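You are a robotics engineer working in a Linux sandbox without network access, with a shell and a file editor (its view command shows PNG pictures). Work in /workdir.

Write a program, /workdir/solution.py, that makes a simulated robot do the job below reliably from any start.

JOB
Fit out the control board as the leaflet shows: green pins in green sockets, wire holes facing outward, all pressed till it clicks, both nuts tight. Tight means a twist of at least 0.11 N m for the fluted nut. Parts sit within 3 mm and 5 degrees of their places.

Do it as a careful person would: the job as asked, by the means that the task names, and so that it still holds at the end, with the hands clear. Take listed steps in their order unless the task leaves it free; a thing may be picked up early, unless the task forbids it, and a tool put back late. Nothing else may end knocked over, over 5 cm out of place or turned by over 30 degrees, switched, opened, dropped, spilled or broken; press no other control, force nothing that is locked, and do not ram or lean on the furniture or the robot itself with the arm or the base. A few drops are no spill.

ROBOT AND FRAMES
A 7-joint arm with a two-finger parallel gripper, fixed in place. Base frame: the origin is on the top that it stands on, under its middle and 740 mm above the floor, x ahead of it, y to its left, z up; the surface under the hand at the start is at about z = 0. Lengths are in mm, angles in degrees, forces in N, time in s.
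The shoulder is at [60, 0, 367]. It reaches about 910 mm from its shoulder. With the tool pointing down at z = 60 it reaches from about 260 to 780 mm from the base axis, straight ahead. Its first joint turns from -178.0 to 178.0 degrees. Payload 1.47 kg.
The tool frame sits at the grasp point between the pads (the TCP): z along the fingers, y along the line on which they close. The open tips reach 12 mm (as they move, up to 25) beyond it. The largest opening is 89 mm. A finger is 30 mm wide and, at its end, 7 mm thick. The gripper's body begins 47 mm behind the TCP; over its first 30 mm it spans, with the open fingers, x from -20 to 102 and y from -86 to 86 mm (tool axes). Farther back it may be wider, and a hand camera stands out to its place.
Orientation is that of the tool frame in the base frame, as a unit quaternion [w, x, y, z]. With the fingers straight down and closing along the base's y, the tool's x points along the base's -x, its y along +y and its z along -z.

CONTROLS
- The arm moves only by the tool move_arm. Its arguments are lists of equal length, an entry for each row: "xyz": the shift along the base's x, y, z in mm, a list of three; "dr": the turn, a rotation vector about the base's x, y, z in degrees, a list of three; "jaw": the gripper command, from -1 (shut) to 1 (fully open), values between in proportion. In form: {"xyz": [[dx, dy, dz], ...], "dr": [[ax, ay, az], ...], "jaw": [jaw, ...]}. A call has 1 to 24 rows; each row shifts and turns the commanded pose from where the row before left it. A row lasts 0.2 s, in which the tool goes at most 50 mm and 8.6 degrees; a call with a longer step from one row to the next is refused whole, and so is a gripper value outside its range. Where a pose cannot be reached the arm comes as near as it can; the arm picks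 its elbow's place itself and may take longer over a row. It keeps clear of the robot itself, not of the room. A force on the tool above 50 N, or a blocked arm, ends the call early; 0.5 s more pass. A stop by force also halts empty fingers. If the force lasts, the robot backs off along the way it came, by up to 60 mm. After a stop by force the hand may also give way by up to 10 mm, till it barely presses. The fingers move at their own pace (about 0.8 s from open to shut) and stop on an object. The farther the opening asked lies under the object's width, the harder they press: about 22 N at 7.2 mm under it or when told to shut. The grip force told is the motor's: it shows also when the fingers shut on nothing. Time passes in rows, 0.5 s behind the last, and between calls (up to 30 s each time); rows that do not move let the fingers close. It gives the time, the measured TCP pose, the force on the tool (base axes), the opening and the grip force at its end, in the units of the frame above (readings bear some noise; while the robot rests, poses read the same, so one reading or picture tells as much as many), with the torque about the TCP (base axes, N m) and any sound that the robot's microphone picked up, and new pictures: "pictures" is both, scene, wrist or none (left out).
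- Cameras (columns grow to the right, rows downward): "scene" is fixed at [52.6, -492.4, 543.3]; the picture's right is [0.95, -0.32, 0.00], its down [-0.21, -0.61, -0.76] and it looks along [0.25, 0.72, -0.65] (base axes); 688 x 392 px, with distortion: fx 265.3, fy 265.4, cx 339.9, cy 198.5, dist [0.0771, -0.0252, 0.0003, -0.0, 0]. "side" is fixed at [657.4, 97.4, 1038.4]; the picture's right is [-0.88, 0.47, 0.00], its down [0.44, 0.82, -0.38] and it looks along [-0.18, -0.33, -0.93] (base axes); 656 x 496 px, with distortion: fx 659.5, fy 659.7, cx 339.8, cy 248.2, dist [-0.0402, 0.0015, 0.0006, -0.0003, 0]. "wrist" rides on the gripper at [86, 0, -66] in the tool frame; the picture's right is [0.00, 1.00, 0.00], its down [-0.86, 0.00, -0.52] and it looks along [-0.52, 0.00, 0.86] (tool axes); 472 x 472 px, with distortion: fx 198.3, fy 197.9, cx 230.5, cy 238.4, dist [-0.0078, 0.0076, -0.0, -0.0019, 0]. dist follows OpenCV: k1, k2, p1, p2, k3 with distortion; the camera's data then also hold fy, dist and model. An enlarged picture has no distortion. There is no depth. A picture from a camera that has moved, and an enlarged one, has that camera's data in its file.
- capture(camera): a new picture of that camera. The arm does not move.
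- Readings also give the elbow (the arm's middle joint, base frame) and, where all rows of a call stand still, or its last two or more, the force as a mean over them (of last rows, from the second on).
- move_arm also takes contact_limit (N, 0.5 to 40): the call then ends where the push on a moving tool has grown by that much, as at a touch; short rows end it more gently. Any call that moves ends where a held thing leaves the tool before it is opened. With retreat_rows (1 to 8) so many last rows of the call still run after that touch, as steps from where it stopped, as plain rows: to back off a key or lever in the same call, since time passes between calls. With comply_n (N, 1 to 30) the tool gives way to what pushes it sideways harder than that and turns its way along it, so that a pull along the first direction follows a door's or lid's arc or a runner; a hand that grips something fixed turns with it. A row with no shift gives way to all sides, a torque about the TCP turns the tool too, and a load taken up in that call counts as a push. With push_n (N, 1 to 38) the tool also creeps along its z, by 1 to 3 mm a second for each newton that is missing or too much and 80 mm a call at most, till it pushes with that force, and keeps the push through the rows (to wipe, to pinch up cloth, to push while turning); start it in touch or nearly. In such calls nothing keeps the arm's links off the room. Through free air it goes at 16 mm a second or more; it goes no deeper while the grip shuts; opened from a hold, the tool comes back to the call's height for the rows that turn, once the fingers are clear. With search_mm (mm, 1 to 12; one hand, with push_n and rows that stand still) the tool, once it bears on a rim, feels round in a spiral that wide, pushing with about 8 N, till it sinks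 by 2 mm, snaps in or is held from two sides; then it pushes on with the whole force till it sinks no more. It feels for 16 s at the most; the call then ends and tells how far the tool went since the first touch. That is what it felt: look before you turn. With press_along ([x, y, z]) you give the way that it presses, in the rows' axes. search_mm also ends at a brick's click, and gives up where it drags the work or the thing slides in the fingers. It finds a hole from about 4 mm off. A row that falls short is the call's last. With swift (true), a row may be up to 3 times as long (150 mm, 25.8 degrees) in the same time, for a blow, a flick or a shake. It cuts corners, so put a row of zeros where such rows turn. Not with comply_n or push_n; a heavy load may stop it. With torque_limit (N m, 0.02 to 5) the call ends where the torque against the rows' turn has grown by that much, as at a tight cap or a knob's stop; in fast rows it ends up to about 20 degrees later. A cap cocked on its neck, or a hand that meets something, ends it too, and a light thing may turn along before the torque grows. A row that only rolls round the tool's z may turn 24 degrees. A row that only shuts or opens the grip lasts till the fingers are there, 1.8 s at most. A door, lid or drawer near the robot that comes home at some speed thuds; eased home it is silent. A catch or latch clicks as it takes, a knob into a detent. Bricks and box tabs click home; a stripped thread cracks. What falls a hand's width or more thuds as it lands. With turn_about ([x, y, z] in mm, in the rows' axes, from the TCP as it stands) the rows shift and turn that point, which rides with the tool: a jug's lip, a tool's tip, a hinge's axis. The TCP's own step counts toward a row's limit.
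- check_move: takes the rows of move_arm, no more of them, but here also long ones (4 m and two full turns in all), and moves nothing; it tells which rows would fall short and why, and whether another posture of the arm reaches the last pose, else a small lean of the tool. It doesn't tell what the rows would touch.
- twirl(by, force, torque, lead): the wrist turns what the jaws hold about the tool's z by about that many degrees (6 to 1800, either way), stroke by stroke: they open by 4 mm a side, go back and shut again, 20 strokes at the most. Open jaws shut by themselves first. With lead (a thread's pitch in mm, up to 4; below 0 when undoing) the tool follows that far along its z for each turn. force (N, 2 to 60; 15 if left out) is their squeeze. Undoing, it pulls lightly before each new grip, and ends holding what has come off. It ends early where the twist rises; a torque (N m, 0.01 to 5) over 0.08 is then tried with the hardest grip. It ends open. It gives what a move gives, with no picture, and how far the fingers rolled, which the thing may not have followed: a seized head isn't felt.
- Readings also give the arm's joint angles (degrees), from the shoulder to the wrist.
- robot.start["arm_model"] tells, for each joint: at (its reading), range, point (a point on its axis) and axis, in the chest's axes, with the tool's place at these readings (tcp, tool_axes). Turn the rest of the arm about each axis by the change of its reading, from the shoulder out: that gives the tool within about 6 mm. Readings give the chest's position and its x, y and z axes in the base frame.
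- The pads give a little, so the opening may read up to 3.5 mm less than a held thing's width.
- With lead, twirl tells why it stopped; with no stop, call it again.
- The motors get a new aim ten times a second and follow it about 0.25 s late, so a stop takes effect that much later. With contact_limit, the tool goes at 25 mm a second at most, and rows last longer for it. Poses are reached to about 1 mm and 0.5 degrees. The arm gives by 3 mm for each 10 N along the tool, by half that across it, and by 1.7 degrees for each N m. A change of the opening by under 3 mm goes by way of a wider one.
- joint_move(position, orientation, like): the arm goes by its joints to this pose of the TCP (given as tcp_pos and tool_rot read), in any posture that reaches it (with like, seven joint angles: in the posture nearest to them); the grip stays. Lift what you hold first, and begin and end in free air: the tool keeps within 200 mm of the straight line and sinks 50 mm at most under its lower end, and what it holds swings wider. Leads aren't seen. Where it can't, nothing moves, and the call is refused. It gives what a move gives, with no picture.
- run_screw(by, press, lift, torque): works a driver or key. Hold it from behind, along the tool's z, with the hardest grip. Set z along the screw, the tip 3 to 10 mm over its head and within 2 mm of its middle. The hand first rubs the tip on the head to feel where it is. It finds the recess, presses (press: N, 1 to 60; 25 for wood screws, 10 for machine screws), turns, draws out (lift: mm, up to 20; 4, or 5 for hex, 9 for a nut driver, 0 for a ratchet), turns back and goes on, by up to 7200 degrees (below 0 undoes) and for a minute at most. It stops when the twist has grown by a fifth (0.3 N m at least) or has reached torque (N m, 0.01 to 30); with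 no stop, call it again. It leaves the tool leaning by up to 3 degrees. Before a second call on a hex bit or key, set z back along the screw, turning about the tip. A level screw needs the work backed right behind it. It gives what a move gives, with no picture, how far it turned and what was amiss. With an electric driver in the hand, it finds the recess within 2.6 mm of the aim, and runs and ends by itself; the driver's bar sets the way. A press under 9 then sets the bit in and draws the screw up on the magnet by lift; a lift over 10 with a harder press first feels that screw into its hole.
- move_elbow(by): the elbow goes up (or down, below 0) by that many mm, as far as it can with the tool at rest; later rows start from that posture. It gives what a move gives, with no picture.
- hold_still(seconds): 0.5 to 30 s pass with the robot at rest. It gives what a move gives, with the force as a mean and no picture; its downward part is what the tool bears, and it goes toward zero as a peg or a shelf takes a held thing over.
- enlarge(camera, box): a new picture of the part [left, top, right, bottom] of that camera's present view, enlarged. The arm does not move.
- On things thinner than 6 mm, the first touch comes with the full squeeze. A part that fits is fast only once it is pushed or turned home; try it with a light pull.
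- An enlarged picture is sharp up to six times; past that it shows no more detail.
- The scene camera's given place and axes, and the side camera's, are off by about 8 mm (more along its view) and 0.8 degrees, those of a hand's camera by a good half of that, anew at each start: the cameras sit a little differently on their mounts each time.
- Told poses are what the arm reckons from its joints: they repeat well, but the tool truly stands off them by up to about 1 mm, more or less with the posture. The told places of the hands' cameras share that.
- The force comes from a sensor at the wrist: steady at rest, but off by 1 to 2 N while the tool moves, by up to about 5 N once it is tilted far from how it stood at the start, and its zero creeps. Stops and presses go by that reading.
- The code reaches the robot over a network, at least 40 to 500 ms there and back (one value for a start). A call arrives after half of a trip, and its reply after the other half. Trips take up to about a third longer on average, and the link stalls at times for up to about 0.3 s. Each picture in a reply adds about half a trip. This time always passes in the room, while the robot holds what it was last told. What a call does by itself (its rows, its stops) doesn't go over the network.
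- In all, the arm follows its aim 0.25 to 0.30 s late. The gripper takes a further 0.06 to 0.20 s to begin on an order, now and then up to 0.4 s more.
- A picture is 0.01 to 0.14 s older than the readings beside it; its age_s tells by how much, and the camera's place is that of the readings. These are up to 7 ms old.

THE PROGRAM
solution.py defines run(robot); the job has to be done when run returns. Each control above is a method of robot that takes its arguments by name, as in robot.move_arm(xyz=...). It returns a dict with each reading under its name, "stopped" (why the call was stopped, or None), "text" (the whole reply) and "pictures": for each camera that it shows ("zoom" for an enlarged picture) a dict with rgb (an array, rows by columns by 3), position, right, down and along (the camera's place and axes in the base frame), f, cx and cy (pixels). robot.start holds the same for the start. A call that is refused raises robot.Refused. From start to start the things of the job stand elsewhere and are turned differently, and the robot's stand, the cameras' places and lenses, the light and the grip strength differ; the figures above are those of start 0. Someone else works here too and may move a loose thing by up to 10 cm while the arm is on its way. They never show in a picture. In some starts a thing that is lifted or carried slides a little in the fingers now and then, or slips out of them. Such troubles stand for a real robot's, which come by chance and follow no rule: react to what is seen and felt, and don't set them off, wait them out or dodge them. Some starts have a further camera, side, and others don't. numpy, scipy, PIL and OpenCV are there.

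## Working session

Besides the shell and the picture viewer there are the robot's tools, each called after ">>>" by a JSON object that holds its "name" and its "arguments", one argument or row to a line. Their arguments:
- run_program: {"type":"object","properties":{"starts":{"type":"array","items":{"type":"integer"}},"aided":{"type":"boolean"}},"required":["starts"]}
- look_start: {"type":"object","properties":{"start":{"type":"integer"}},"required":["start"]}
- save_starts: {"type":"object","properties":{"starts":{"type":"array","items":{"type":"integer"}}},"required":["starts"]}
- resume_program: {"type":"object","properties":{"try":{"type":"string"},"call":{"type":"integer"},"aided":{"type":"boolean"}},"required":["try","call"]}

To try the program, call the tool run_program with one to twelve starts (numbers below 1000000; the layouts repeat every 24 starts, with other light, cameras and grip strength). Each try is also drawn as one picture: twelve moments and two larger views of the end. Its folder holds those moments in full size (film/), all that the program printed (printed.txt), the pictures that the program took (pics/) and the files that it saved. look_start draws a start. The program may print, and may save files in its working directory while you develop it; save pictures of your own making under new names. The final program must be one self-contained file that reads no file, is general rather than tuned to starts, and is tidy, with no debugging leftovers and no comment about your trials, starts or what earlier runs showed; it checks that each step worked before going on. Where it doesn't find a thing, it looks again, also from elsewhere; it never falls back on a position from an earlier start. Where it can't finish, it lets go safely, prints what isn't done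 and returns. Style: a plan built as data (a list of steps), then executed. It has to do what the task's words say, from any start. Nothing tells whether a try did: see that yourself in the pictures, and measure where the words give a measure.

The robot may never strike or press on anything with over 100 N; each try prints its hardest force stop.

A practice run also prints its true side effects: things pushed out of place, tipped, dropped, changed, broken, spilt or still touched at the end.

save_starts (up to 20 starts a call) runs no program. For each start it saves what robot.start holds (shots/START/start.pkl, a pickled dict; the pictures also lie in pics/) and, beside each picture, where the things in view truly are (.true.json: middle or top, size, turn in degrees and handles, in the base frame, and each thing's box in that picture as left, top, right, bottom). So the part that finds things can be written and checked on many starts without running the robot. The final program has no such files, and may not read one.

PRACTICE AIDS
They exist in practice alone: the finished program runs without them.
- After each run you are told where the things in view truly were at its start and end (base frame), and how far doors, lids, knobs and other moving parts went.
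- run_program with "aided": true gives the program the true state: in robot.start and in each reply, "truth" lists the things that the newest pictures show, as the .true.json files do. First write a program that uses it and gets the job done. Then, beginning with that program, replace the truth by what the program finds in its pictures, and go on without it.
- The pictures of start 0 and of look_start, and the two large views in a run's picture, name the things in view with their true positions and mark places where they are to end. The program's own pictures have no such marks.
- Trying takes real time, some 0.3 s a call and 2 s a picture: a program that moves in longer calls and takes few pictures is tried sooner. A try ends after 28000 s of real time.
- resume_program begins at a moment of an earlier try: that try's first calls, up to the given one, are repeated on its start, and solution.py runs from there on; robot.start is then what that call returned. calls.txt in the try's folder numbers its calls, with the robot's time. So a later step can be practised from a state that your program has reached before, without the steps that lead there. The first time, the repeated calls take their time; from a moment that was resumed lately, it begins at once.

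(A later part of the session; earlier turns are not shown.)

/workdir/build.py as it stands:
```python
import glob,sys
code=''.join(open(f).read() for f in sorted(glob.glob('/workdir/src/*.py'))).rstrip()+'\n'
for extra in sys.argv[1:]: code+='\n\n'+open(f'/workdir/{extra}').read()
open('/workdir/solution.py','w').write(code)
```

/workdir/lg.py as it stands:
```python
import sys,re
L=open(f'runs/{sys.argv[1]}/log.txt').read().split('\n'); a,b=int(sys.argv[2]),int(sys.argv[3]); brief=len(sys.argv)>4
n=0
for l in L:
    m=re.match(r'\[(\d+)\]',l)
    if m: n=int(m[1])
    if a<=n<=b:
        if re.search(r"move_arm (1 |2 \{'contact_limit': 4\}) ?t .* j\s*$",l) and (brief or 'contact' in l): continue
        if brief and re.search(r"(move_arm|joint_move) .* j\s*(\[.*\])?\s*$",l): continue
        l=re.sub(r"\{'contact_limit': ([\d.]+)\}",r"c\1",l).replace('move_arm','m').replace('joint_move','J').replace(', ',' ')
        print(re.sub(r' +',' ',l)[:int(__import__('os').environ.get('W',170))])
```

>>> {"name": "run_program", "arguments": {
  "starts": [1,0],
  "aided": true
}}

```text
start 1: the program crashed; ended at 2 s after 1 calls; force stops 0; side effects: none; picture: runs/017_start1/film.png
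truly, at the start (base frame, mm): control board middle [497.0, -333.0, 31.0], turned 177.0 degrees; tall spacer middle [660.0, -336.0, 16.0], turned 76.0 degrees; tall spacer middle [612.0, -101.0, 16.0], turned -170.0 degrees; fan bracket middle [337.0, -342.0, 7.0], turned -93.0 degrees; axis driver middle [647.0, -267.0, 11.0], turned 148.0 degrees; axis driver middle [741.0, -359.0, 11.0], turned -122.0 degrees; axis driver middle [637.0, -186.0, 11.0], turned 101.0 degrees; extruder driver middle [699.0, -156.0, 11.0], turned 7.0 degrees; extruder driver middle [658.0, -47.0, 11.0], turned -164.0 degrees; radio module middle [724.0, -287.0, 7.0], turned -161.0 degrees; terminal block middle [207.0, -251.0, 12.0], turned -122.0 degrees; terminal block middle [393.0, -160.0, 12.0], turned 118.0 degrees; terminal block middle [588.0, -147.0, 12.0], turned 119.0 degrees; flat fuse middle [363.0, -21.0, 3.0], turned -20.0 degrees; flat fuse middle [544.0, -172.0, 3.0], turned -106.0 degrees; fluted nut middle [156.0, -205.0, 6.0], turned 75.0 degrees
truly, at the end (base frame, mm): control board middle [497.0, -333.0, 31.0], turned 177.0 degrees; tall spacer middle [660.0, -336.0, 16.0], turned 76.0 degrees; tall spacer middle [612.0, -101.0, 16.0], turned -170.0 degrees; fan bracket middle [337.0, -342.0, 7.0], turned -93.0 degrees; axis driver middle [647.0, -267.0, 11.0], turned 148.0 degrees; axis driver middle [741.0, -359.0, 11.0], turned -122.0 degrees; axis driver middle [637.0, -186.0, 11.0], turned 101.0 degrees; extruder driver middle [699.0, -156.0, 11.0], turned 7.0 degrees; extruder driver middle [658.0, -47.0, 11.0], turned -164.0 degrees; radio module middle [724.0, -287.0, 7.0], turned -161.0 degrees; terminal block middle [207.0, -251.0, 12.0],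 turned -122.0 degrees; terminal block middle [393.0, -160.0, 12.0], turned 118.0 degrees; terminal block middle [588.0, -147.0, 12.0], turned 119.0 degrees; flat fuse middle [363.0, -21.0, 3.0], turned -20.0 degrees; flat fuse middle [544.0, -172.0, 3.0], turned -106.0 degrees; fluted nut middle [156.0, -205.0, 6.0], turned 75.0 degrees
Traceback (most recent call last):
  File "solution.py", line 1778, in run
    robot=_Robot(robot); t=_tm.time(); fitter=Fitter(robot); _load(fitter,robot)
                                                             ~~~~~^^^^^^^^^^^^^^
  File "solution.py", line 1776, in _load
    T=fitter.scout.station(w['bearing']+30,True); fitter.arm.swing(T,room.posture(T))
                                                  ~~~~~~~~~~~~~~~~^^^^^^^^^^^^^^^^^^^
  File "solution.py", line 629, in swing
    x, y, z, w = Rotation.from_matrix(goal[:3, :3]).as_quat()
                                      ~~~~^^^^^^^^
IndexError: too many indices for array: array is 1-dimensional, but 2 were indexed

start 0: the program crashed; ended at 1 s after 1 calls; force stops 0; side effects: none; picture: runs/017_start0/film.png
truly, at the start (base frame, mm): control board middle [455.0, -267.0, 31.0], turned 176.0 degrees; tall spacer middle [569.0, -123.0, 16.0], turned 70.0 degrees; tall spacer middle [766.0, -412.0, 16.0], turned -148.0 degrees; fan bracket middle [285.0, -295.0, 7.0], turned -92.0 degrees; axis driver middle [648.0, -263.0, 11.0], turned 144.0 degrees; axis driver middle [646.0, -83.0, 11.0], turned 150.0 degrees; axis driver middle [710.0, -171.0, 11.0], turned 11.0 degrees; extruder driver middle [649.0, -199.0, 11.0], turned -46.0 degrees; extruder driver middle [329.0, -57.0, 11.0], turned -19.0 degrees; radio module middle [593.0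, -348.0, 7.0], turned 104.0 degrees; terminal block middle [112.0, -177.0, 12.0], turned -62.0 degrees; terminal block middle [482.0, -72.0, 12.0], turned 101.0 degrees; terminal block middle [292.0, -45.0, 12.0], turned -133.0 degrees; flat fuse middle [217.0, -253.0, 3.0], turned -57.0 degrees; flat fuse middle [410.0, -84.0, 3.0], turned -171.0 degrees; fluted nut middle [126.0, -321.0, 6.0], turned -53.0 degrees
truly, at the end (base frame, mm): control board middle [455.0, -267.0, 31.0], turned 176.0 degrees; tall spacer middle [569.0, -123.0, 16.0], turned 70.0 degrees; tall spacer middle [766.0, -412.0, 16.0], turned -148.0 degrees; fan bracket middle [285.0, -295.0, 7.0], turned -92.0 degrees; axis driver middle [648.0, -263.0, 11.0], turned 144.0 degrees; axis driver middle [646.0, -83.0, 11.0], turned 150.0 degrees; axis driver middle [710.0, -171.0, 11.0], turned 11.0 degrees; extruder driver middle [649.0, -199.0, 11.0], turned -46.0 degrees; extruder driver middle [329.0, -57.0, 11.0], turned -19.0 degrees; radio module middle [593.0, -348.0, 7.0], turned 104.0 degrees; terminal block middle [112.0, -177.0, 12.0], turned -62.0 degrees; terminal block middle [482.0, -72.0, 12.0], turned 101.0 degrees; terminal block middle [292.0, -45.0, 12.0], turned -133.0 degrees; flat fuse middle [217.0, -253.0, 3.0], turned -57.0 degrees; flat fuse middle [410.0, -84.0, 3.0], turned -171.0 degrees; fluted nut middle [126.0, -321.0, 6.0], turned -53.0 degrees
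Traceback (most recent call last):
  File "solution.py", line 1778, in run
    robot=_Robot(robot); t=_tm.time(); fitter=Fitter(robot); _load(fitter,robot)
                                                             ~~~~~^^^^^^^^^^^^^^
  File "solution.py", line 1776, in _load
    T=fitter.scout.station(w['bearing']+30,True); fitter.arm.swing(T,room.posture(T))
                                                  ~~~~~~~~~~~~~~~~^^^^^^^^^^^^^^^^^^^
  File "solution.py", line 629, in swing
    x, y, z, w = Rotation.from_matrix(goal[:3, :3]).as_quat()
                                      ~~~~^^^^^^^^
IndexError: too many indices for array: array is 1-dimensional, but 2 were indexed
```

```bash
cd /workdir && sed -i 's/fitter.arm.swing(T,room.posture(T))/fitter.arm.swing(room.posture(T),T)/' t_steps.py && echo "[2,3,4,7]" > steps.txt && python3 build.py shim.py t_steps.py
```

```text
(no output)
```

>>> {"name": "run_program", "arguments": {
  "starts": [1,0],
  "aided": true
}}

```text
start 1: the program ran to its end; ended at 2696 s after 1566 calls; force stops 0; side effects: none; picture: runs/018_start1/film.png
truly, at the start (base frame, mm): control board middle [497.0, -333.0, 31.0], turned 177.0 degrees; tall spacer middle [660.0, -336.0, 16.0], turned 76.0 degrees; tall spacer middle [612.0, -101.0, 16.0], turned -170.0 degrees; fan bracket middle [337.0, -342.0, 7.0], turned -93.0 degrees; axis driver middle [647.0, -267.0, 11.0], turned 148.0 degrees; axis driver middle [741.0, -359.0, 11.0], turned -122.0 degrees; axis driver middle [637.0, -186.0, 11.0], turned 101.0 degrees; extruder driver middle [699.0, -156.0, 11.0], turned 7.0 degrees; extruder driver middle [658.0, -47.0, 11.0], turned -164.0 degrees; radio module middle [724.0, -287.0, 7.0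], turned -161.0 degrees; terminal block middle [207.0, -251.0, 12.0], turned -122.0 degrees; terminal block middle [393.0, -160.0, 12.0], turned 118.0 degrees; terminal block middle [588.0, -147.0, 12.0], turned 119.0 degrees; flat fuse middle [363.0, -21.0, 3.0], turned -20.0 degrees; flat fuse middle [544.0, -172.0, 3.0], turned -106.0 degrees; fluted nut middle [156.0, -205.0, 6.0], turned 75.0 degrees
truly, at the end (base frame, mm): control board middle [497.0, -324.0, 31.0], turned 177.0 degrees; tall spacer middle [660.0, -336.0, 16.0], turned 76.0 degrees; tall spacer middle [612.0, -101.0, 16.0], turned -170.0 degrees; fan bracket middle [337.0, -342.0, 7.0], turned -93.0 degrees; axis driver middle [647.0, -267.0, 11.0], turned 148.0 degrees; axis driver middle [741.0, -359.0, 11.0], turned -122.0 degrees; axis driver middle [637.0, -186.0, 11.0], turned 101.0 degrees; extruder driver middle [699.0, -156.0, 11.0], turned 7.0 degrees; extruder driver middle [658.0, -47.0, 11.0], turned -164.0 degrees; radio module middle [431.0, -260.0, 26.0], turned 177.0 degrees; terminal block middle [547.0, -164.0, 6.0], turned -75.0 degrees; terminal block middle [563.0, -267.0, 30.0], turned -3.0 degrees; terminal block middle [514.0, -264.0, 28.0], turned 177.0 degrees; flat fuse middle [495.0, -264.0, 22.0], turned -3.0 degrees; flat fuse middle [472.0, -261.0, 21.0], turned -3.0 degrees; fluted nut middle [418.0, -310.0, 61.0], turned 58.0 degrees
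n the row's line, as far along as the tool got
terminal block in BED: the hand was stopped: stopped in row 16: the force on the tool changed by as much as was asked; the commanded pose now lies on the row's line, as far along as the tool got
terminal block in BED: the hand was stopped: stopped in row 2: the force on the tool changed by as much as was asked; the commanded pose now lies on the row's line, as far along as the tool got
terminal block in BED: the hand was stopped: stopped in row 16: the force on the tool changed by as much as was asked; the commanded pose now lies on the row's line, as far along as the tool got
NOT DONE terminal block in BED failed 8 times
terminal block in HOT: the orange terminal block is not where it was expected
terminal block in HOT: the green terminal block is not where it was expected
fuse in 15A: the part is not seen in its place
fuse in 15A: the blue fuse did not come up with the hand
fuse in 15A: the blue fuse is not where it was expected
fuse in 15A: no blue fuse was found that can be taken
fuse in 15A: no blue fuse was found that can be taken
fuse in 15A: no blue fuse was found that can be taken
fuse in 15A: no blue fuse was found that can be taken
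fuse in 15A: no blue fuse was found that can be taken
NOT DONE fuse in 15A failed 8 times
fuse in 10A: the red fuse is not where it was expected
fuse in 10A: the part did not click home
fuse in 10A: the red fuse is not where it was expected
fuse in 10A: no red fuse was found that can be taken
fuse in 10A: no red fuse was found that can be taken
fuse in 10A: no red fuse was found that can be taken
fuse in 10A: no red fuse was found that can be taken
fuse in 10A: no red fuse was found that can be taken
NOT DONE fuse in 10A failed 8 times
radio module: the hand was stopped: stopped in row 3: the force on the tool changed by as much as was asked; the commanded pose now lies on the row's line, as far along as the tool got
radio module: the hand was stopped: stopped in row 2: the force on the tool changed by as much as was asked; the commanded pose now lies on the row's line, as far along as the tool got
radio module: the hand was stopped: stopped in row 3: the force on the tool changed by as much as was asked; the commanded pose now lies on the row's line, as far along as the tool got
radio module: the hand was stopped: stopped in row 3: the force on the tool changed by as much as was asked; the commanded pose now lies on the row's line, as far along as the tool got
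real 1576

start 0: the program ran to its end; ended at 1537 s after 883 calls; force stops 0; side effects: none; picture: runs/018_start0/film.png
truly, at the start (base frame, mm): control board middle [455.0, -267.0, 31.0], turned 176.0 degrees; tall spacer middle [569.0, -123.0, 16.0], turned 70.0 degrees; tall spacer middle [766.0, -412.0, 16.0], turned -148.0 degrees; fan bracket middle [285.0, -295.0, 7.0], turned -92.0 degrees; axis driver middle [648.0, -263.0, 11.0], turned 144.0 degrees; axis driver middle [646.0, -83.0, 11.0], turned 150.0 degrees; axis driver middle [710.0, -171.0, 11.0], turned 11.0 degrees; extruder driver middle [649.0, -199.0, 11.0], turned -46.0 degrees; extruder driver middle [329.0, -57.0, 11.0], turned -19.0 degrees; radio module middle [593.0, -348.0, 7.0], turned 104.0 degrees; terminal block middle [112.0, -177.0, 12.0], turned -62.0 degrees; terminal block middle [482.0, -72.0, 12.0], turned 101.0 degrees; terminal block middle [292.0, -45.0, 12.0], turned -133.0 degrees; flat fuse middle [217.0, -253.0, 3.0], turned -57.0 degrees; flat fuse middle [410.0, -84.0, 3.0], turned -171.0 degrees; fluted nut middle [126.0, -321.0, 6.0], turned -53.0 degrees
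truly, at the end (base frame, mm): control board middle [453.0, -267.0, 31.0], turned 176.0 degrees; tall spacer middle [569.0, -123.0, 16.0], turned 70.0 degrees; tall spacer middle [766.0, -412.0, 16.0], turned -148.0 degrees; fan bracket middle [285.0, -295.0, 7.0], turned -92.0 degrees; axis driver middle [648.0, -263.0, 11.0], turned 144.0 degrees; axis driver middle [646.0, -83.0, 11.0], turned 150.0 degrees; axis driver middle [710.0, -171.0, 11.0], turned 11.0 degrees; extruder driver middle [649.0, -199.0, 11.0], turned -46.0 degrees; extruder driver middle [329.0, -57.0, 11.0], turned -19.0 degrees; radio module middle [387.0, -202.0, 26.0], turned 176.0 degrees; terminal block middle [501.0, -209.0, 28.0], turned 177.0 degrees; terminal block middle [531.0, -211.0, 28.0], turned 176.0 degrees; terminal block middle [471.0, -207.0, 28.0], turned 176.0 degrees; flat fuse middle [454.0, -206.0, 19.0], turned 176.0 degrees; flat fuse middle [428.0, -206.0, 21.0], turned -4.0 degrees; fluted nut middle [534.0, -262.0, 61.0], turned -5.0 degrees
terminal block in HOT: the arm found no way
fuse in 15A: the part did not click home
fuse in 15A: the blue fuse is not where it was expected
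fuse in 15A: no blue fuse was found that can be taken
fuse in 15A: no blue fuse was found that can be taken
fuse in 15A: no blue fuse was found that can be taken
fuse in 15A: no blue fuse was found that can be taken
fuse in 15A: no blue fuse was found that can be taken
fuse in 15A: no blue fuse was found that can be taken
NOT DONE fuse in 15A failed 8 times
fuse in 10A: the part did not click home
fuse in 10A: the red fuse is not where it was expected
fuse in 10A: no red fuse was found that can be taken
fuse in 10A: no red fuse was found that can be taken
fuse in 10A: no red fuse was found that can be taken
fuse in 10A: no red fuse was found that can be taken
fuse in 10A: no red fuse was found that can be taken
fuse in 10A: no red fuse was found that can be taken
NOT DONE fuse in 10A failed 8 times
real 941
```

```bash
cd /workdir && W=210 python3 lg.py 018_start0 0 260 b | grep -v "^\[[0-9]*\] sight BOARD" | cut -c1-210
```

```text
[3] -- choose terminal block in IN: at [481.25 -73.18 12.09] lean 0/0 w 11.9 area 196 0s
[3] -- choose terminal block in BED: at [481.25 -73.18 12.09] lean 0/0 w 11.9 area 196 0s
[3] -- choose terminal block in HOT: at [291.85 -45.15 12.1 ] lean 15/15 w 11.9 area 196 0s
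[3] ===== terminal block in IN
[3] -- choose terminal block in IN: at [481.25 -73.18 12.09] lean 0/0 w 11.9 area 196 0s
[7] enlarge keys ['stopped' 'text' '5.98 times; it has an f cx and cy of its own' 'truth' 'pictures']
[7] sight GREEN_TERMINAL d [-0.51 0.97 -0.04] [ 0. -0.01 0.16] q 0.78 a 0.89
[7] search GREEN_TERMINAL 1 at [480.75 -72.28 11.99] yaw 101 tilt 0 q 0.79 a 0.89 0.2s
[7] sight GREEN_TERMINAL d [-0.07 -0.73 -1.24] [-0.47 0.86 0.29] q 0.85 a 0.89
[7] -- look_again flip q 0.78/0.49 a 0.89/0.71 yaw 101 TRUE terminal block d [ 1.26 0.21 -0.05] yaw 101.0 tilt 0 1s
[9] sight GREEN_TERMINAL d [ 0.41 0.39 -0.07] [ 0.03 -0.01 -0.01] q 0.74 a 0.89
[9] -- look_again flip q 0.75/0.54 a 0.89/0.72 yaw 101 TRUE terminal block d [ 0.86 -0.18 0.01] yaw 101.0 tilt 0 1s
[14] sight GREEN_TERMINAL d [-0.29 0.38 -0. ] [ 0.01 0. -0.04] q 0.62 a 0.76
[14] sight GREEN_TERMINAL d [ 0.2 -0.92 -0.7 ] [ 0.12 0.05 -0.32] q 0.57 a 0.77
[14] -- close_on vs plan [ 0.75 -0.22 -1.29 0. 0.36 0.04] bias [-0.94 0.02 0.71] z 0.4 TRUE terminal block d [ 1.18 -0.36 0.02] yaw 101.0 tilt 1 4s
[19] sight GREEN_TERMINAL d [-0.01 -0.03 -0.01] [0. 0. 0.] q 0.62 a 0.63
[19] sight GREEN_TERMINAL d [ 1.37 -0.51 -1.05] [ 0.08 -0.05 0.41] q 0.69 a 0.64
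[19] sight GREEN_TERMINAL d [ 1.46 -0.33 -1.16] [-0.14 -0.24 2.14] q 0.71 a 0.64
[19] -- check_hold TRUE terminal block d [ 2.26 0.78 -0.52] yaw 176.0 tilt 0 1s
[22] sight GREEN_TERMINAL d [-0.01 -0.03 -0.01] [ 0. -0. 0.01] q 0.67 a 0.78
[22] sight GREEN_TERMINAL d [ 3.66 -0.53 -2.65] [-0.22 -1.9 0.72] q 0.74 a 0.78
[22] sight GREEN_TERMINAL d [ 5.41 -0.64 -3.89] [-0.19 -2.72 0.29] q 0.76 a 0.77
[22] -- check_hold TRUE terminal block d [ 1.69 0.36 -0.09] yaw 176.0 tilt 0 1s
[25] -- line_up home 44.6 12s
[26] m 19 c9 t 42.7 [532.1 -212.4 51.8] F [-0.3 0.4 0.8] w 12.2 16.7 j stopped in row 8: the force on the tool changed by as much as was asked; the commanded pose now lies on the row's line as far along as the 
[27] m 4 {'push_n': 9 'search_mm': 3 'press_along': [0 0 -1]} t 60.0 [531.6 -211.7 48.4] F [-4.7 -1.3 10.9] w 12.2 16.9 j {'the tool went since the first touch': [-0.7 0.8 -3.2]} 
[28] m 13 c4.5 t 61.3 [531.7 -211.6 48.6] F [-0.9 -2.4 1.6] w 12.2 16.6 j stopped in row 4: the force on the tool changed by as much as was asked; the commanded pose now lies on the row's line as far along as t
[39] m 24 c14 t 84.5 [530.9 -211.0 63.8] F [-0.1 0.1 1.0] w 0.0 18.3 j stopped in row 22: the force on the tool changed by as much as was asked; the commanded pose now lies on the row's line as far along as the
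[41] -- press_home 11s
[43] sight GREEN_TERMINAL d [0.04 0.03 0.52] [-0.11 -0.07 0.09] q 0.78 a 0.94
[43] -- attempt DONE terminal block in IN 55s
[43] ===== terminal block in BED
[43] -- choose terminal block in BED: at [ 111.55 -178.19 12.09] lean 15/15 w 11.9 area 131 0s
[47] sight GREEN_TERMINAL d [-0.85 0.98 -0.02] [-0.02 -0.01 -2.11] q 0.81 a 0.85
[47] search GREEN_TERMINAL 1 at [ 110.7 -177.22 12.05] yaw -62 tilt 0 q 0.82 a 0.85 0.2s
[47] sight GREEN_TERMINAL d [ 0.21 -0.07 -0.84] [ 0.23 -0.65 -0.22] q 0.83 a 0.86
[47] -- look_again flip q 0.81/0.40 a 0.85/0.53 yaw -61 TRUE terminal block d [ 1.3 0.22 -0.07] yaw -62.0 tilt 0 1s
[49] sight GREEN_TERMINAL d [ 0.03 0.42 -0.05] [ 0.03 0. -0.59] q 0.76 a 0.82
[49] -- look_again flip q 0.77/0.49 a 0.82/0.56 yaw -62 TRUE terminal block d [ 1.27 -0.2 -0.02] yaw -62.0 tilt 0 1s
[55] sight GREEN_TERMINAL d [-0.2 -0.09 -0. ] [ 0. 0. -0.11] q 0.57 a 0.46
[55] sight GREEN_TERMINAL d [ 0.31 -0.99 -1.62] [0.61 0.04 0.37] q 0.75 a 0.44
[55] -- close_on vs plan [ 0.33 -0.23 0.85 -0.03 -0.37 0.11] bias [-1.41 -0.19 1.29] z 0.4 TRUE terminal block d [ 1.42 -0.61 -0.02] yaw -62.0 tilt 0 4s
[60] J REFUSED it found no way there; nothing moved
[68] sight GREEN_TERMINAL d [ 0.05 -0.02 -0.03] [ 0. -0. -0.] q 0.74 a 0.67
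[68] sight GREEN_TERMINAL d [ 0.19 -0.09 0.15] [ 0.05 -0.17 0.26] q 0.79 a 0.67
[68] sight GREEN_TERMINAL d [ 0.66 -0.02 0.93] [ 1.28 0.44 -0.39] q 0.79 a 0.67
[68] -- check_hold TRUE terminal block d [ 0.2 0.34 -0.24] yaw 176.0 tilt 0 1s
[71] sight GREEN_TERMINAL d [ 0.04 -0.03 -0.02] [ 0. -0. -0.] q 0.71 a 0.83
[71] sight GREEN_TERMINAL d [ 0.21 -0.08 0.19] [-0.09 -0.05 0.2 ] q 0.74 a 0.84
[71] sight GREEN_TERMINAL d [ 0.55 -0.18 0.8 ] [0.48 0.45 0.26] q 0.75 a 0.84
[71] -- check_hold TRUE terminal block d [0.53 0.54 0.19] yaw 176.0 tilt 1 1s
[74] -- line_up home 52.9 16s
[75] m 20 c9 t 137.8 [496.1 -208.9 53.2] F [1.8 0.0 1.1] w 12.2 16.4 j stopped in row 16: the force on the tool changed by as much as was asked; the commanded pose now lies on the row's line as far along as the
[80] sight GREEN_TERMINAL d [-0.03 -0.05 0.54] [ 0.09 -0.17 0.01] q 0.74 a 0.93
[80] -- attempt DONE terminal block in BED 34s
[80] ===== terminal block in HOT
[80] -- choose terminal block in HOT: at [291.85 -45.15 12.1 ] lean 15/15 w 11.9 area 196 0s
[81] J REFUSED it found no way there; nothing moved
[84] J REFUSED it found no way there; nothing moved
[87] J REFUSED it found no way there; nothing moved
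[87] !! attempt TROUBLE the arm found no way
[91] -- recover 3s
[91] -- choose terminal block in HOT: at [291.85 -45.15 12.1 ] lean 15/15 w 11.9 area 196 0s
[95] sight ORANGE_TERMINAL d [-0.84 -0.59 -0.01] [ 0. -0. 0.17] q 0.80 a 0.91
[95] search ORANGE_TERMINAL 1 at [291.01 -45.73 12.09] yaw -133 tilt 0 q 0.81 a 0.91 0.2s
[95] sight ORANGE_TERMINAL d [ 0.31 0.12 -0.97] [-0.55 -0.49 -0.03] q 0.82 a 0.92
[95] -- look_again flip q 0.81/0.41 a 0.91/0.63 yaw -133 TRUE terminal block d [ 0.99 0.73 -0.09] yaw -133.0 tilt 0 1s
[97] sight ORANGE_TERMINAL d [-0.1 -0.18 -0.09] [ 0.01 -0.05 0.53] q 0.82 a 0.81
[97] -- look_again flip q 0.83/0.55 a 0.81/0.62 yaw -133 TRUE terminal block d [1.09 0.91 0. ] yaw -133.0 tilt 0 1s
[101] sight ORANGE_TERMINAL d [ 0. -0.47 -0. ] [-0.01 0. 0.34] q 0.57 a 0.83
[101] sight ORANGE_TERMINAL d [ 1. 0.88 -1.82] [-0.22 0.21 0. ] q 0.87 a 0.84
[101] -- close_on vs plan [ 0.63 -0.3 -0.31 0.09 0.1 -0.33] bias [-1.75 -0.12 1.42] z 0.4 TRUE terminal block d [1.64 0.79 0. ] yaw -133.0 tilt 0 3s
[106] sight ORANGE_TERMINAL d [-0.01 -0.03 -0. ] [ 0.01 0.01 -0. ] q 0.84 a 0.72
[106] sight ORANGE_TERMINAL d [ 0.13 0.01 -0.26] [0. 0.33 0.25] q 0.85 a 0.72
[106] sight ORANGE_TERMINAL d [ 0.05 -0. -0.13] [-0.4 0.14 0.25] q 0.85 a 0.73
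[106] -- check_hold TRUE terminal block d [ 1.73 1.09 -1.03] yaw 176.0 tilt 1 1s
[109] sight ORANGE_TERMINAL d [-0.04 -0.02 -0.03] [ 0.01 -0. -0. ] q 0.81 a 0.83
[109] sight ORANGE_TERMINAL d [ 0.1 0. -0.25] [-0.42 0.16 0.07] q 0.83 a 0.84
[109] sight ORANGE_TERMINAL d [ 0.09 -0.01 -0.24] [-0.53 0.15 -0.01] q 0.83 a 0.84
[109] -- check_hold TRUE terminal block d [ 1.8 0.1 -0.94] yaw 176.0 tilt 1 1s
[114] -- line_up home 45.5 10s
[115] m 20 c9 t 189.5 [475.5 -207.5 49.6] F [0.4 0.9 0.1] w 12.2 16.0 j stopped in row 13: the force on the tool changed by as much as was asked; the commanded pose now lies on the row's line as far along as th
[125] m 24 c14 t 211.2 [471.1 -207.5 63.9] F [0.0 0.8 1.2] w 0.0 15.8 j stopped in row 21: the force on the tool changed by as much as was asked; the commanded pose now lies on the row's line as far along as th
[127] -- press_home 10s
[129] sight ORANGE_TERMINAL d [0.05 0.06 0.43] [-0.1 -0.01 0.24] q 0.86 a 0.91
[129] -- attempt DONE terminal block in HOT 35s
[129] -- choose fuse in 15A: at [ 216.38 -253.33 2.99] lean 0/0 w 18.8 area 36 STAGE 0s
[129] -- choose fuse in 10A: at [409.81 -84.45 2.98] lean 0/0 w 18.8 area 36 STAGE 13s
[129] ===== fuse in 15A
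[129] -- choose fuse in 15A: at [ 216.38 -253.33 2.99] lean 0/0 w 18.8 area 36 STAGE 0s
[133] sight BLUE_FUSE d [-0.7 0.6 -0.03] [ 0.02 0.01 -0.16] q 0.82 a 0.70
[133] search BLUE_FUSE 1 at [ 215.69 -252.74 2.93] yaw -55 tilt 90 q 0.83 a 0.70 0.2s
[133] sight BLUE_FUSE d [ 0.06 -0.09 -0.02] [ 2.23 1.63 -0.01] q 0.88 a 0.71
[133] -- look_again TRUE flat fuse d [ 1.32 -0.27 0.04] yaw -57.0 tilt 90 1s
[135] sight BLUE_FUSE d [ 0.26 -0.42 -0.08] [ 0.03 0.02 -0.06] q 0.85 a 0.68
[135] -- look_again TRUE flat fuse d [1.06 0.14 0.12] yaw -57.0 tilt 90 1s
[139] m 9 c2.5 t 245.7 [218.1 -256.3 25.3] F [0.6 0.2 0.2] w 25.9 0.0 j stopped in row 7: the force on the tool changed by as much as was asked; the commanded pose now lies on the row's line as far along as the
[142] sight BLUE_FUSE d [-0.39 0.16 0. ] [-0.01 -0. 0.11] q 0.75 a -0.13
[142] sight BLUE_FUSE d [-0.04 0.06 0.1 ] [-0.37 -0.18 0.03] q 0.81 a -0.13
[142] -- close_on vs plan [ 1.84 -0.23 -0.37 0. -0.04 -0.11] bias [ 0.07 0. -0.1 ] z 2.8 TRUE flat fuse d [ 0.4 -0.06 0.17] yaw 45.0 tilt 90 4s
[147] sight BLUE_FUSE d [-0.02 0. -0.04] [ 0. 0.01 -0. ] q 0.62 a 0.13
[147] sight BLUE_FUSE d [ 0.46 -0.01 -0.58] [-0.01 0.25 0. ] q 0.67 a 0.13
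[147] sight BLUE_FUSE d [ 0.63 -0.12 -0.77] [-0.82 0.08 -0.83] q 0.68 a 0.14
[147] -- check_hold TRUE flat fuse d [1.1 0.2 0.2] yaw -73.0 tilt 90 1s
[150] m 15 c2.5 t 268.8 [465.0 8.8 25.1] F [0.9 0.3 0.0] w 18.9 16.1 j stopped in row 13: the force on the tool changed by as much as was asked; the commanded pose now lies on the row's line as far along as the
[154] sight BLUE_FUSE d [ 0.3 -0.04 -0.03] [-0. 0.02 0.3 ] q 0.78 a 0.77
[154] search BLUE_FUSE 1 at [459.52 8.76 2.91] yaw 4 tilt 90 q 0.79 a 0.77 0.2s
[154] sight BLUE_FUSE d [ 0.17 -0. -0.12] [-0.15 3.39 -0.04] q 0.83 a 0.79
[154] -- look_again TRUE flat fuse d [1.5 0.24 0.03] yaw 0.0 tilt 90 1s
[154] -- set_down 13s
[154] -- choose fuse in 15A: at [459.5 8.76 2.97] lean 55/29 w 18.8 area 20 0s
[158] sight BLUE_FUSE d [-0.1 -0.15 0.04] [-0. 0.01 -0.08] q 0.85 a 0.82
[158] search BLUE_FUSE 1 at [459.44 8.61 3.1 ] yaw 0 tilt 90 q 0.85 a 0.82 0.2s
[158] sight BLUE_FUSE d [ 0.31 -0. 0.75] [-0.08 0.43 0.04] q 0.86 a 0.82
[158] -- look_again TRUE flat fuse d [ 1.6 0.39 -0. ] yaw 0.0 tilt 90 1s
[160] sight BLUE_FUSE d [0.06 0.13 0.05] [-0.01 0. -0.07] q 0.81 a 0.68
[160] -- look_again TRUE flat fuse d [ 1.54 0.25 -0.05] yaw 0.0 tilt 90 1s
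[164] m 8 c2.5 t 288.6 [472.8 8.4 26.5] F [0.3 0.5 0.7] w 26.2 0.0 j stopped in row 7: the force on the tool changed by as much as was asked; the commanded pose now lies on the row's line as far along as the 
[167] sight BLUE_FUSE d [-0.15 -0.27 -0. ] [ 0. -0. -0.12] q 0.76 a -0.36
[167] sight BLUE_FUSE d [0.05 0.03 0.26] [ 0. -1.15 0.09] q 0.88 a -0.36
[167] -- close_on vs plan [ 0.56 -0.3 -0.94 -0.1 -0.57 0.07] bias [ 0.18 0.03 -0.18] z 3.3 TRUE flat fuse d [ 1.69 0.78 -0.32] yaw 85.0 tilt 90 4s
[172] sight BLUE_FUSE d [-0.01 0. 0. ] [-0. -0. 0.] q 0.53 a -0.70
[172] sight BLUE_FUSE d [-0.82 0.05 -0.2 ] [0.1 0.01 0.05] q 0.58 a -0.70
[172] sight BLUE_FUSE d [-4.21 0.27 -1.2 ] [-0.27 -4.09 0.44] q 0.68 a -0.72
[172] -- check_hold SLID [-3.13 0. 3.08][-0.22 4.1 -0.39] TRUE flat fuse d [4.93 0.21 1.94] yaw 176.0 tilt 6 1s
[175] sight BLUE_FUSE d [ 0. -0.02 0.04] [0.01 0. 0. ] q 0.83 a -0.88
[175] sight BLUE_FUSE d [ 0.37 -0.03 0.08] [ 0.01 -0.08 0.05] q 0.81 a -0.88
[175] sight BLUE_FUSE d [ 0.28 -0.03 0.04] [ 0.01 -0.77 0.12] q 0.82 a -0.88
[175] -- check_hold TRUE flat fuse d [ 4.4 -0.36 1.68] yaw 176.0 tilt 2 1s
[178] -- line_up home 41.4 11s
[179] m 19 c9 t 311.4 [469.5 -208.7 44.8] F [0.8 0.5 0.4] w 18.9 17.8 j stopped in row 13: the force on the tool changed by as much as was asked; the commanded pose now lies on the row's line as far along as th
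[191] !! press_home TROUBLE the part did not click home
[191] !! attempt TROUBLE the part did not click home
[195] -- recover 2s
[195] -- choose fuse in 15A: at [ 442.7 -205.41 26.92] lean 5/1 w 18.8 area 48 0s
[199] sight BLUE_FUSE d [1.47 0.64 0. ] [-0. -0. 0.14] q 0.27 a -0.29
[199] search BLUE_FUSE 3 at [ 434.11 -196.05 9.9 ] yaw -138 tilt 90 q 0.09 a 0.66 0.2s
[199] sight BLUE_FUSE d [-0. 0.05 0.01] [ 0.1 0.09 -0.09] q 0.09 a 0.66
[199] !! look_again TROUBLE the blue fuse is not where it was expected
[199] !! attempt TROUBLE the blue fuse is not where it was expected
[234] -- seek blue fuse 19s
[234] -- recover 22s
[234] !! choose TROUBLE no blue fuse was found that can be taken
[234] !! attempt TROUBLE no blue fuse was found that can be taken
```

```bash
cd /workdir && W=200 python3 lg.py 018_start0 400 900 b | grep -v "sight BOARD\|recover\|no red fuse\|no blue fuse\|-- seek\|look_again flip\|search [A-Z]" | sed 's/stopped in row \([0-9]*\): the force on the tool changed.*/STOP\1/' | cut -c1-170; W=200 python3 lg.py 018_start0 56 92 | grep "J " | cut -c1-150
```

```text
[409] ===== fuse in 10A
[409] -- choose fuse in 10A: at [409.81 -84.45 2.98] lean 0/0 w 18.8 area 36 STAGE 12s
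[413] sight RED_FUSE d [-0.41 -0.36 -0.03] [-0. -0. 0.35] q 0.79 a 0.78
[413] sight RED_FUSE d [ 0.47 0.07 -0.95] [-0.5 -0.89 -0.24] q 0.82 a 0.77
[413] -- look_again TRUE flat fuse d [0.6 0.81 0.05] yaw -171.0 tilt 90 1s
[415] sight RED_FUSE d [-0.16 0.26 -0.1 ] [-0.02 0.06 -0.39] q 0.81 a 0.73
[415] -- look_again TRUE flat fuse d [0.77 0.55 0.15] yaw -171.0 tilt 90 1s
[419] m 9 c2.5 t 592.2 [405.7 -84.7 25.1] F [0.0 1.0 -0.2] w 25.6 0.0 j STOP9
[422] sight RED_FUSE d [ 0.08 -0.08 -0. ] [-0. 0.01 -0.8 ] q 0.77 a 0.75
[422] sight RED_FUSE d [ 0.45 0.02 -0.46] [-0.06 -0.15 0.12] q 0.80 a 0.76
[422] -- close_on vs plan [-0.03 -0.04 -0.32 -0. -0.29 0.8 ] bias [-0.45 -0.05 0.46] z 2.6 TRUE flat fuse d [0.72 0.41 0.41] yaw 122.0 tilt 90 4s
[427] sight RED_FUSE d [-0.03 -0.02 -0.03] [-0.01 0. 0.01] q 0.67 a 0.73
[427] sight RED_FUSE d [ 0.81 -0.2 -0.85] [ 0.34 -0.81 0.8 ] q 0.76 a 0.72
[427] sight RED_FUSE d [ 0.7 -0.2 -0.75] [ 0.56 -0.69 1. ] q 0.78 a 0.73
[427] -- check_hold SLID [-0.7 -0.23 0.75][-0.54 -0.7 -1. ] TRUE flat fuse d [0.01 0.45 0.77] yaw 104.0 tilt 90 1s
[430] m 16 c2.5 t 609.8 [470.5 -80.0 25.4] F [-0.1 0.5 -0.4] w 18.9 17.4 j STOP16
[434] sight RED_FUSE d [-0.7 0.53 -0.03] [ 0. -0.01 0.09] q 0.79 a 0.75
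[434] sight RED_FUSE d [ 0.38 -0.02 -0.79] [-0.48 -0.8 -0.21] q 0.81 a 0.76
[434] -- look_again TRUE flat fuse d [1.5 0.67 0.03] yaw 180.0 tilt 90 1s
[434] -- set_down 9s
[434] -- choose fuse in 10A: at [473.5 -80.67 2.97] lean 0/0 w 18.8 area 36 STAGE 12s
[438] sight RED_FUSE d [-0.04 0.03 -0.02] [ 0. -0.01 -0.04] q 0.80 a 0.77
[438] sight RED_FUSE d [ 0.4 0. -0.79] [-0.4 -1.11 -0.18] q 0.82 a 0.77
[438] -- look_again TRUE flat fuse d [1.54 0.64 0.06] yaw 180.0 tilt 90 1s
[440] sight RED_FUSE d [-0.09 0.22 -0.12] [-0.01 0.08 0.35] q 0.84 a 0.73
[440] -- look_again TRUE flat fuse d [1.63 0.42 0.18] yaw 180.0 tilt 90 1s
[444] m 8 c2.5 t 640.4 [470.1 -80.2 25.0] F [0.1 0.5 -0.5] w 26.2 0.2 j STOP8
[447] sight RED_FUSE d [ 0.16 -0.12 -0. ] [-0. 0. -0.94] q 0.78 a 0.77
[447] sight RED_FUSE d [ 1.99 -0.18 -1.98] [ 0.11 -1.64 0.74] q 0.90 a 0.78
[447] -- close_on vs plan [ 0.11 -0.06 -0.26 -0. -0.05 0.94] bias [-2. -0.19 1.97] z 2.5 TRUE flat fuse d [1.47 0.15 0.52] yaw -17.0 tilt 90 4s
[452] sight RED_FUSE d [-0.03 -0.03 -0.02] [-0. -0.01 0.01] q 0.74 a 0.73
[452] sight RED_FUSE d [-0.64 -0.08 0.59] [0.31 0.32 0.25] q 0.77 a 0.72
[452] sight RED_FUSE d [-1.01 -0.1 0.94] [0.59 0.79 0.53] q 0.79 a 0.73
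[452] -- check_hold TRUE flat fuse d [0.82 0.34 0.36] yaw 71.0 tilt 90 1s
[455] m 15 c2.5 t 657.4 [470.8 -81.5 25.1] F [-0.2 0.8 -0.7] w 18.9 17.5 j STOP13
[459] sight RED_FUSE d [ 0.05 -0.43 -0.02] [-0. -0.01 0.65] q 0.80 a 0.77
[459] sight RED_FUSE d [ 0.37 0. -0.72] [-0.49 -0.93 -0.13] q 0.82 a 0.75
[459] -- look_again TRUE flat fuse d [0.75 0.63 0.02] yaw -179.0 tilt 90 1s
[459] -- set_down 8s
[459] -- choose fuse in 10A: at [474.25 -81.63 2.98] lean 60/24 w 18.8 area 13 10s
[465] sight RED_FUSE d [ 0.69 0.29 -0.01] [-0. 0. 0.04] q 0.76 a 0.83
[465] sight RED_FUSE d [ 0.08 -0. -0.15] [-0.14 0.12 -0.02] q 0.76 a 0.83
[465] -- look_again TRUE flat fuse d [0.05 0.35 0.03] yaw -179.0 tilt 90 1s
[467] sight RED_FUSE d [-0.24 -0.11 -0.06] [-0.01 -0. 0.01] q 0.77 a 0.86
[467] -- look_again TRUE flat fuse d [0.29 0.46 0.09] yaw -179.0 tilt 90 1s
[470] m 8 c2.5 t 693.7 [455.4 -81.7 25.6] F [0.3 0.2 -0.4] w 25.9 0.0 j STOP7
[473] sight RED_FUSE d [ 0.36 0.19 -0. ] [-0. -0. -0.19] q 0.72 a 0.85
[473] sight RED_FUSE d [ 0.39 -0.01 -1.29] [ 0.05 -0.91 0.06] q 0.84 a 0.88
[473] -- close_on vs plan [ 1.33 -0.25 -0.09 -0.17 0.02 0.1 ] bias [-0.92 0.02 0.98] z 3.2 TRUE flat fuse d [-0.07 0.43 -0.25] yaw 164.0 tilt 90 3s
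[476] J REFUSED it found no way there; nothing moved
[482] J REFUSED it found no way there; nothing moved
[483] J REFUSED it found no way there; nothing moved
[489] J REFUSED it found no way there; nothing moved
[496] sight RED_FUSE d [-0.01 -0.03 -0.02] [-0. -0. 0.] q 0.70 a 0.60
[496] sight RED_FUSE d [ 0.75 -0.12 -0.33] [0.14 0.29 0.14] q 0.69 a 0.61
[496] sight RED_FUSE d [ 0.64 -0.14 -0.36] [0.71 3.76 0.68] q 0.71 a 0.59
[496] -- check_hold TRUE flat fuse d [ 1.21 -0.02 0.29] yaw -4.0 tilt 6 1s
[499] sight RED_FUSE d [-0.01 -0.03 -0.02] [-0. 0. 0.] q 0.85 a 0.56
[499] sight RED_FUSE d [-1.13 0.07 0.45] [-0.14 -0.45 -0.11] q 0.85 a 0.55
[499] sight RED_FUSE d [-1.18 0.06 0.47] [-0.01 -0.54 0.12] q 0.85 a 0.55
[499] -- check_hold TRUE flat fuse d [1.24 0.13 0.3 ] yaw -4.0 tilt 6 1s
[501] -- line_up home 49.6 19s
[502] m 18 c9 t 732.1 [402.7 -203.1 48.5] F [1.8 0.2 -1.0] w 18.9 21.9 j STOP18
[515] !! press_home TROUBLE the part did not click home
[515] !! attempt TROUBLE the part did not click home
[550] -- choose fuse in 10A: at [ 420.16 -203.97 27.03] lean 5/1 w 18.8 area 49 0s
[554] sight RED_FUSE d [ 1.07 -1.59 0. ] [ 0. -0. 0.33] q 0.14 a 0.06
[554] sight RED_FUSE d [0.09 0.55 0.04] [-0.26 0.09 0.04] q 0.23 a 0.97
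[554] !! look_again TROUBLE the red fuse is not where it was expected
[554] !! attempt TROUBLE the red fuse is not where it was expected
[770] ===== radio module
[770] -- choose radio module: at [ 591.92 -348.39 7.17] lean 0/0 w 24.9 area 32 0s
[776] sight RADIO d [-0.01 0.18 -0.1 ] [-0.02 0.02 0.07] q 0.86 a 0.30
[776] sight RADIO d [ 0.04 -0.22 -0.44] [-0.28 0.04 -0.07] q 0.86 a 0.31
[778] sight RADIO d [-0.1 0.25 -0.17] [-0.24 -0.01 -0.08] q 0.83 a 0.28
[783] sight RADIO d [-0.45 0.78 -0. ] [-0.01 0. -0.32] q 0.75 a 0.17
[783] sight RADIO d [ 0.08 -0.64 -0.75] [ 0.18 0.11 -0.29] q 0.80 a 0.19
[783] -- close_on vs plan [ 1.14 -0.24 0.75 0.01 -0.21 0.32] bias [-0.64 -0.08 0.75] z 0.2 TRUE radio module d [ 1.64 -0.82 0.1 ] yaw 104.0 tilt 0 4s
[788] sight RADIO d [0.02 0.03 0.04] [0. 0. 0.] q 0.82 a -0.07
[788] sight RADIO d [-0.09 0.05 0.16] [0.03 0.04 0.08] q 0.82 a -0.07
[788] sight RADIO d [-0.09 0.05 0.16] [0.05 0.04 0.1 ] q 0.82 a -0.07
[788] -- check_hold TRUE radio module d [1.43 0.44 0.14] yaw 176.0 tilt 0 1s
[791] sight RADIO d [0.03 0.01 0.01] [-0.02 0.01 0.02] q 0.79 a 0.05
[791] sight RADIO d [ 0.01 -0.01 -0.05] [-0.36 0.44 0.01] q 0.79 a 0.04
[791] sight RADIO d [-0.01 -0.01 -0.03] [-0.42 0.47 -0.04] q 0.79 a 0.04
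[791] -- check_hold TRUE radio module d [ 2.12 0.01 -0.07] yaw 176.0 tilt 0 1s
[794] -- line_up home 47.9 16s
[795] m 17 c9 t 1080.3 [388.1 -202.0 52.7] F [-1.0 0.4 -1.6] w 25.0 20.9 j STOP10
[796] m 4 {'push_n': 9 'search_mm': 3 'press_along': [0 0 -1]} t 1092.5 [386.9 -201.2 49.5] F [-0.7 -0.5 -1.2] w 25.0 22.1 j stopped in row 4: it sank and bears again or 
[797] m 10 c4.5 t 1093.9 [386.8 -201.3 49.5] F [-0.3 -0.2 -1.2] w 25.0 21.6 j STOP4
[802] sight RADIO d [-0.07 0.25 0.87] [-0.3 -0.18 -0.88] q 0.84 a 0.36
[802] -- attempt DONE radio module 50s
[802] -- choose first nut: at [ 125.23 -321.4 6.01] lean 0/0 w 20.7 area 54 0s
[802] -- choose second nut: at [ 125.23 -321.4 6.01] lean 0/0 w 20.7 area 54 0s
[802] ===== first nut
[802] -- choose first nut: at [ 125.23 -321.4 6.01] lean 0/0 w 20.7 area 54 0s
[806] sight NUT d [-0.94 1.02 0.01] [-0.02 -0. 0.04] q 0.79 a 0.81
[806] sight NUT d [0. 0.15 0.42] [-0.51 -0.05 0.15] q 0.79 a 0.80
[806] -- look_again TRUE fluted nut d [ 1.71 -0.62 -0.02] yaw -53.0 tilt 0 1s
[808] sight NUT d [ 0.02 0.43 -0.04] [-0.04 0.02 -0.19] q 0.78 a 0.83
[808] -- look_again TRUE fluted nut d [ 1.68 -1.05 0.01] yaw -53.0 tilt 0 1s
[811] m 8 c2.5 t 1118.0 [124.3 -319.7 25.1] F [0.5 -0.1 -1.1] w 28.2 0.1 j STOP8
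[814] sight NUT d [-0.21 0.21 -0. ] [-0. 0. 0.43] q 0.73 a 0.78
[814] sight NUT d [-0.04 -0.74 -0.79] [-0.52 0.11 -0.35] q 0.77 a 0.78
[814] -- close_on vs plan [ 0.69 -0.2 -0.38 0. -0.13 -0.43] bias [-0.74 -0.05 0.79] z 0.3 TRUE fluted nut d [ 1.37 -0.25 0.19] yaw -54.0 tilt 0 4s
[819] sight NUT d [ 0. -0.02 0.01] [ 0. 0. -0.] q 0.77 a 0.84
[819] sight NUT d [ 0.09 -0.11 -0.12] [ 0.48 0.63 -0.37] q 0.78 a 0.84
[819] sight NUT d [ 0.01 -0.08 -0.04] [ 0.31 0.72 -0.7 ] q 0.78 a 0.84
[819] -- check_hold TRUE fluted nut d [1.64 0.37 0.08] yaw -4.0 tilt 0 1s
[822] sight NUT d [-0.01 -0.02 0. ] [ 0.01 0. -0. ] q 0.78 a 0.85
[822] sight NUT d [ 0.06 -0.1 -0.1 ] [ 0.55 0.63 -0.33] q 0.78 a 0.85
[822] sight NUT d [ 0.05 -0.1 -0.1 ] [ 0.39 0.68 -0.67] q 0.79 a 0.85
[822] -- check_hold TRUE fluted nut d [ 1.09 -0.18 -0.21] yaw -4.0 tilt 0 1s
[824] -- line_up home 80.1 10s
[825] m 11 c3 t 1137.1 [533.9 -262.6 85.2] F [-0.5 0.3 -1.3] w 20.8 21.4 j STOP4
[831] twirl {'by': 900 'force': 15 'torque': 0.15 'lead': 0.8} t 1202.9 [533.0 -262.2 82.4] F [0.0 -0.2 -1.6] w 32.0 0.2 j {'fingers rolled': 900.0 'strokes': 6} 
[836] twirl {'by': 900 'force': 15 'torque': 0.15 'lead': 0.8} t 1271.8 [533.7 -262.2 80.1] F [0.1 -0.2 -1.8] w 31.7 0.0 j {'fingers rolled': 900.0 'strokes': 6} 
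[838] twirl {'by': 900 'force': 15 'torque': 0.15 'lead': 0.8} t 1316.4 [534.1 -262.7 79.2] F [-0.5 0.3 -1.7] w 32.0 0.0 j the twist at the wrist rose to the torque asked
[842] sight NUT d [-0.04 -0.06 0.42] [ 0.09 0.12 -1.1 ] q 0.83 a 0.65
[842] sight NUT d [-0.05 -0.07 0.31] [-0.04 0.13 -0.32] q 0.50 a 0.64
[842] sight NUT d [-0.01 -0.01 0.3 ] [ 0.19 -0.08 3.86] q 0.61 a 0.64
[842] -- attempt DONE first nut 141s
[842] ===== second nut
[842] -- choose second nut: at [ 368.61 -108.1 6.03] lean 0/0 w 20.7 area 54 0s
[846] sight NUT d [-0.49 0.16 0.01] [-0.02 -0.01 0.08] q 0.79 a 0.79
[846] sight NUT d [-0.06 0.04 0.21] [-0.26 -0.21 -0.05] q 0.80 a 0.79
[846] -- look_again TRUE extruder driver d [-39.12 50.94 4.97] yaw -19.0 tilt 0 1s
[848] sight NUT d [-0.25 -0.07 -0.09] [-0.01 -0.04 0.56] q 0.78 a 0.82
[848] -- look_again TRUE extruder driver d [-38.87 51.01 5.05] yaw -19.0 tilt 0 1s
[852] sight NUT d [-0.39 -0.03 -0. ] [-0. 0. 0.05] q 0.67 a 0.76
[852] sight NUT d [ 1.08 -0.73 -1.32] [-0.14 -0.48 -0.51] q 0.75 a 0.77
[852] -- close_on vs plan [ 0.67 -0.24 -1.02 0. 0.07 -0.05] bias [-1.3 -0. 1.32] z 0.4 TRUE extruder driver d [-38.86 50.48 5.05] yaw -19.0 tilt 0 4s
[857] sight NUT d [ 0.01 -0.01 0. ] [ 0. -0. -0.] q 0.74 a 0.81
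[857] sight NUT d [ 0.18 -0.26 -0.27] [ 0.09 -0.01 -0.3 ] q 0.74 a 0.81
[857] sight NUT d [ 0.11 -0.15 -0.11] [ 0.59 0.41 -0.74] q 0.74 a 0.81
[857] -- check_hold TRUE radio module d [ 14.5 52.11 -124.38] yaw 175.0 tilt 1 1s
[860] sight NUT d [ 0.02 -0.01 0.01] [ 0. 0. -0.] q 0.72 a 0.83
[860] sight NUT d [ 0.12 -0.17 -0.14] [ 0.6 0.4 -0.39] q 0.73 a 0.83
[860] sight NUT d [ 0.15 -0.27 -0.21] [ 0.36 0.56 -0.87] q 0.73 a 0.83
[860] -- check_hold TRUE radio module d [ 14.2 50.76 -47.85] yaw 175.0 tilt 1 1s
[863] -- line_up home 80.0 11s
[864] m 11 c3 t 1354.4 [374.2 -252.8 85.0] F [0.9 1.4 -1.5] w 20.8 20.9 j STOP4
[871] twirl {'by': 900 'force': 15 'torque': 0.15 'lead': 0.8} t 1421.2 [374.5 -252.4 83.3] F [-0.3 0.1 -1.8] w 32.0 0.1 j {'fingers rolled': 900.0 'strokes': 6} 
[875] twirl {'by': 900 'force': 15 'torque': 0.15 'lead': 0.8} t 1488.9 [373.1 -252.4 80.3] F [0.1 -0.3 -1.8] w 32.0 0.1 j {'fingers rolled': 900.0 'strokes': 6} 
[877] twirl {'by': 900 'force': 15 'torque': 0.15 'lead': 0.8} t 1529.9 [373.8 -252.9 79.6] F [-0.3 0.2 -1.6] w 31.7 0.1 j the twist at the wrist rose to the torque asked
[881] sight NUT d [ 0.02 -0.06 0.39] [ 0.22 0.28 -8.45] q 0.78 a 0.75
[881] sight NUT d [ 0.11 -0.01 0.23] [ 0.2 -0.19 0.25] q 0.45 a 0.70
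[881] sight NUT d [ 0.06 -0.07 0.42] [ 0.14 -0.07 1.93] q 0.82 a 0.75
[881] -- attempt DONE second nut 136s

[58] J t 114.0 [123.1 -199.8 234.2] F [0.2 0.6 -0.4] w 12.2 15.9 j [ 55 54 -127 159 33 79 138] 
[60] J REFUSED it found no way there; nothing moved
[61] J t 118.0 [182.8 -147.6 146.4] F [-0.1 0.2 0.2] w 12.2 15.8 j [ 10 17 -63 146 17 73 69] 
[63] J t 121.8 [368.9 -205.0 345.6] F [0.3 0.4 -0.3] w 12.2 15.9 j [-32 -20 -1 134 -1 66 1] 
[66] J t 125.5 [475.8 -207.8 139.9] F [0.4 0.5 0.2] w 12.2 15.6 j [-42 14 14 142 13 11 -37] 
[81] J REFUSED it found no way there; nothing moved
[82] J t 145.2 [390.6 -95.0 165.4] F [0.7 0.3 -0.1] w 19.2 0.0 j [-56 -10 39 159 46 27 8] 
[84] J REFUSED it found no way there; nothing moved
[85] J t 147.5 [336.5 -63.8 147.7] F [0.4 0.5 -0.1] w 19.2 0.0 j [-62 -22 50 167 62 35 31] 
[87] J REFUSED it found no way there; nothing moved
[88] J t 150.7 [478.6 -266.8 254.4] F [0.5 0.2 -0.3] w 19.2 0.1 j [-37 2 5 133 0 30 0] 
[92] J t 157.7 [306.9 -29.0 118.2] F [0.5 0.4 0.1] w 89.0 0.2 j [ 4 -6 -5 164 -21 34 151] 
```

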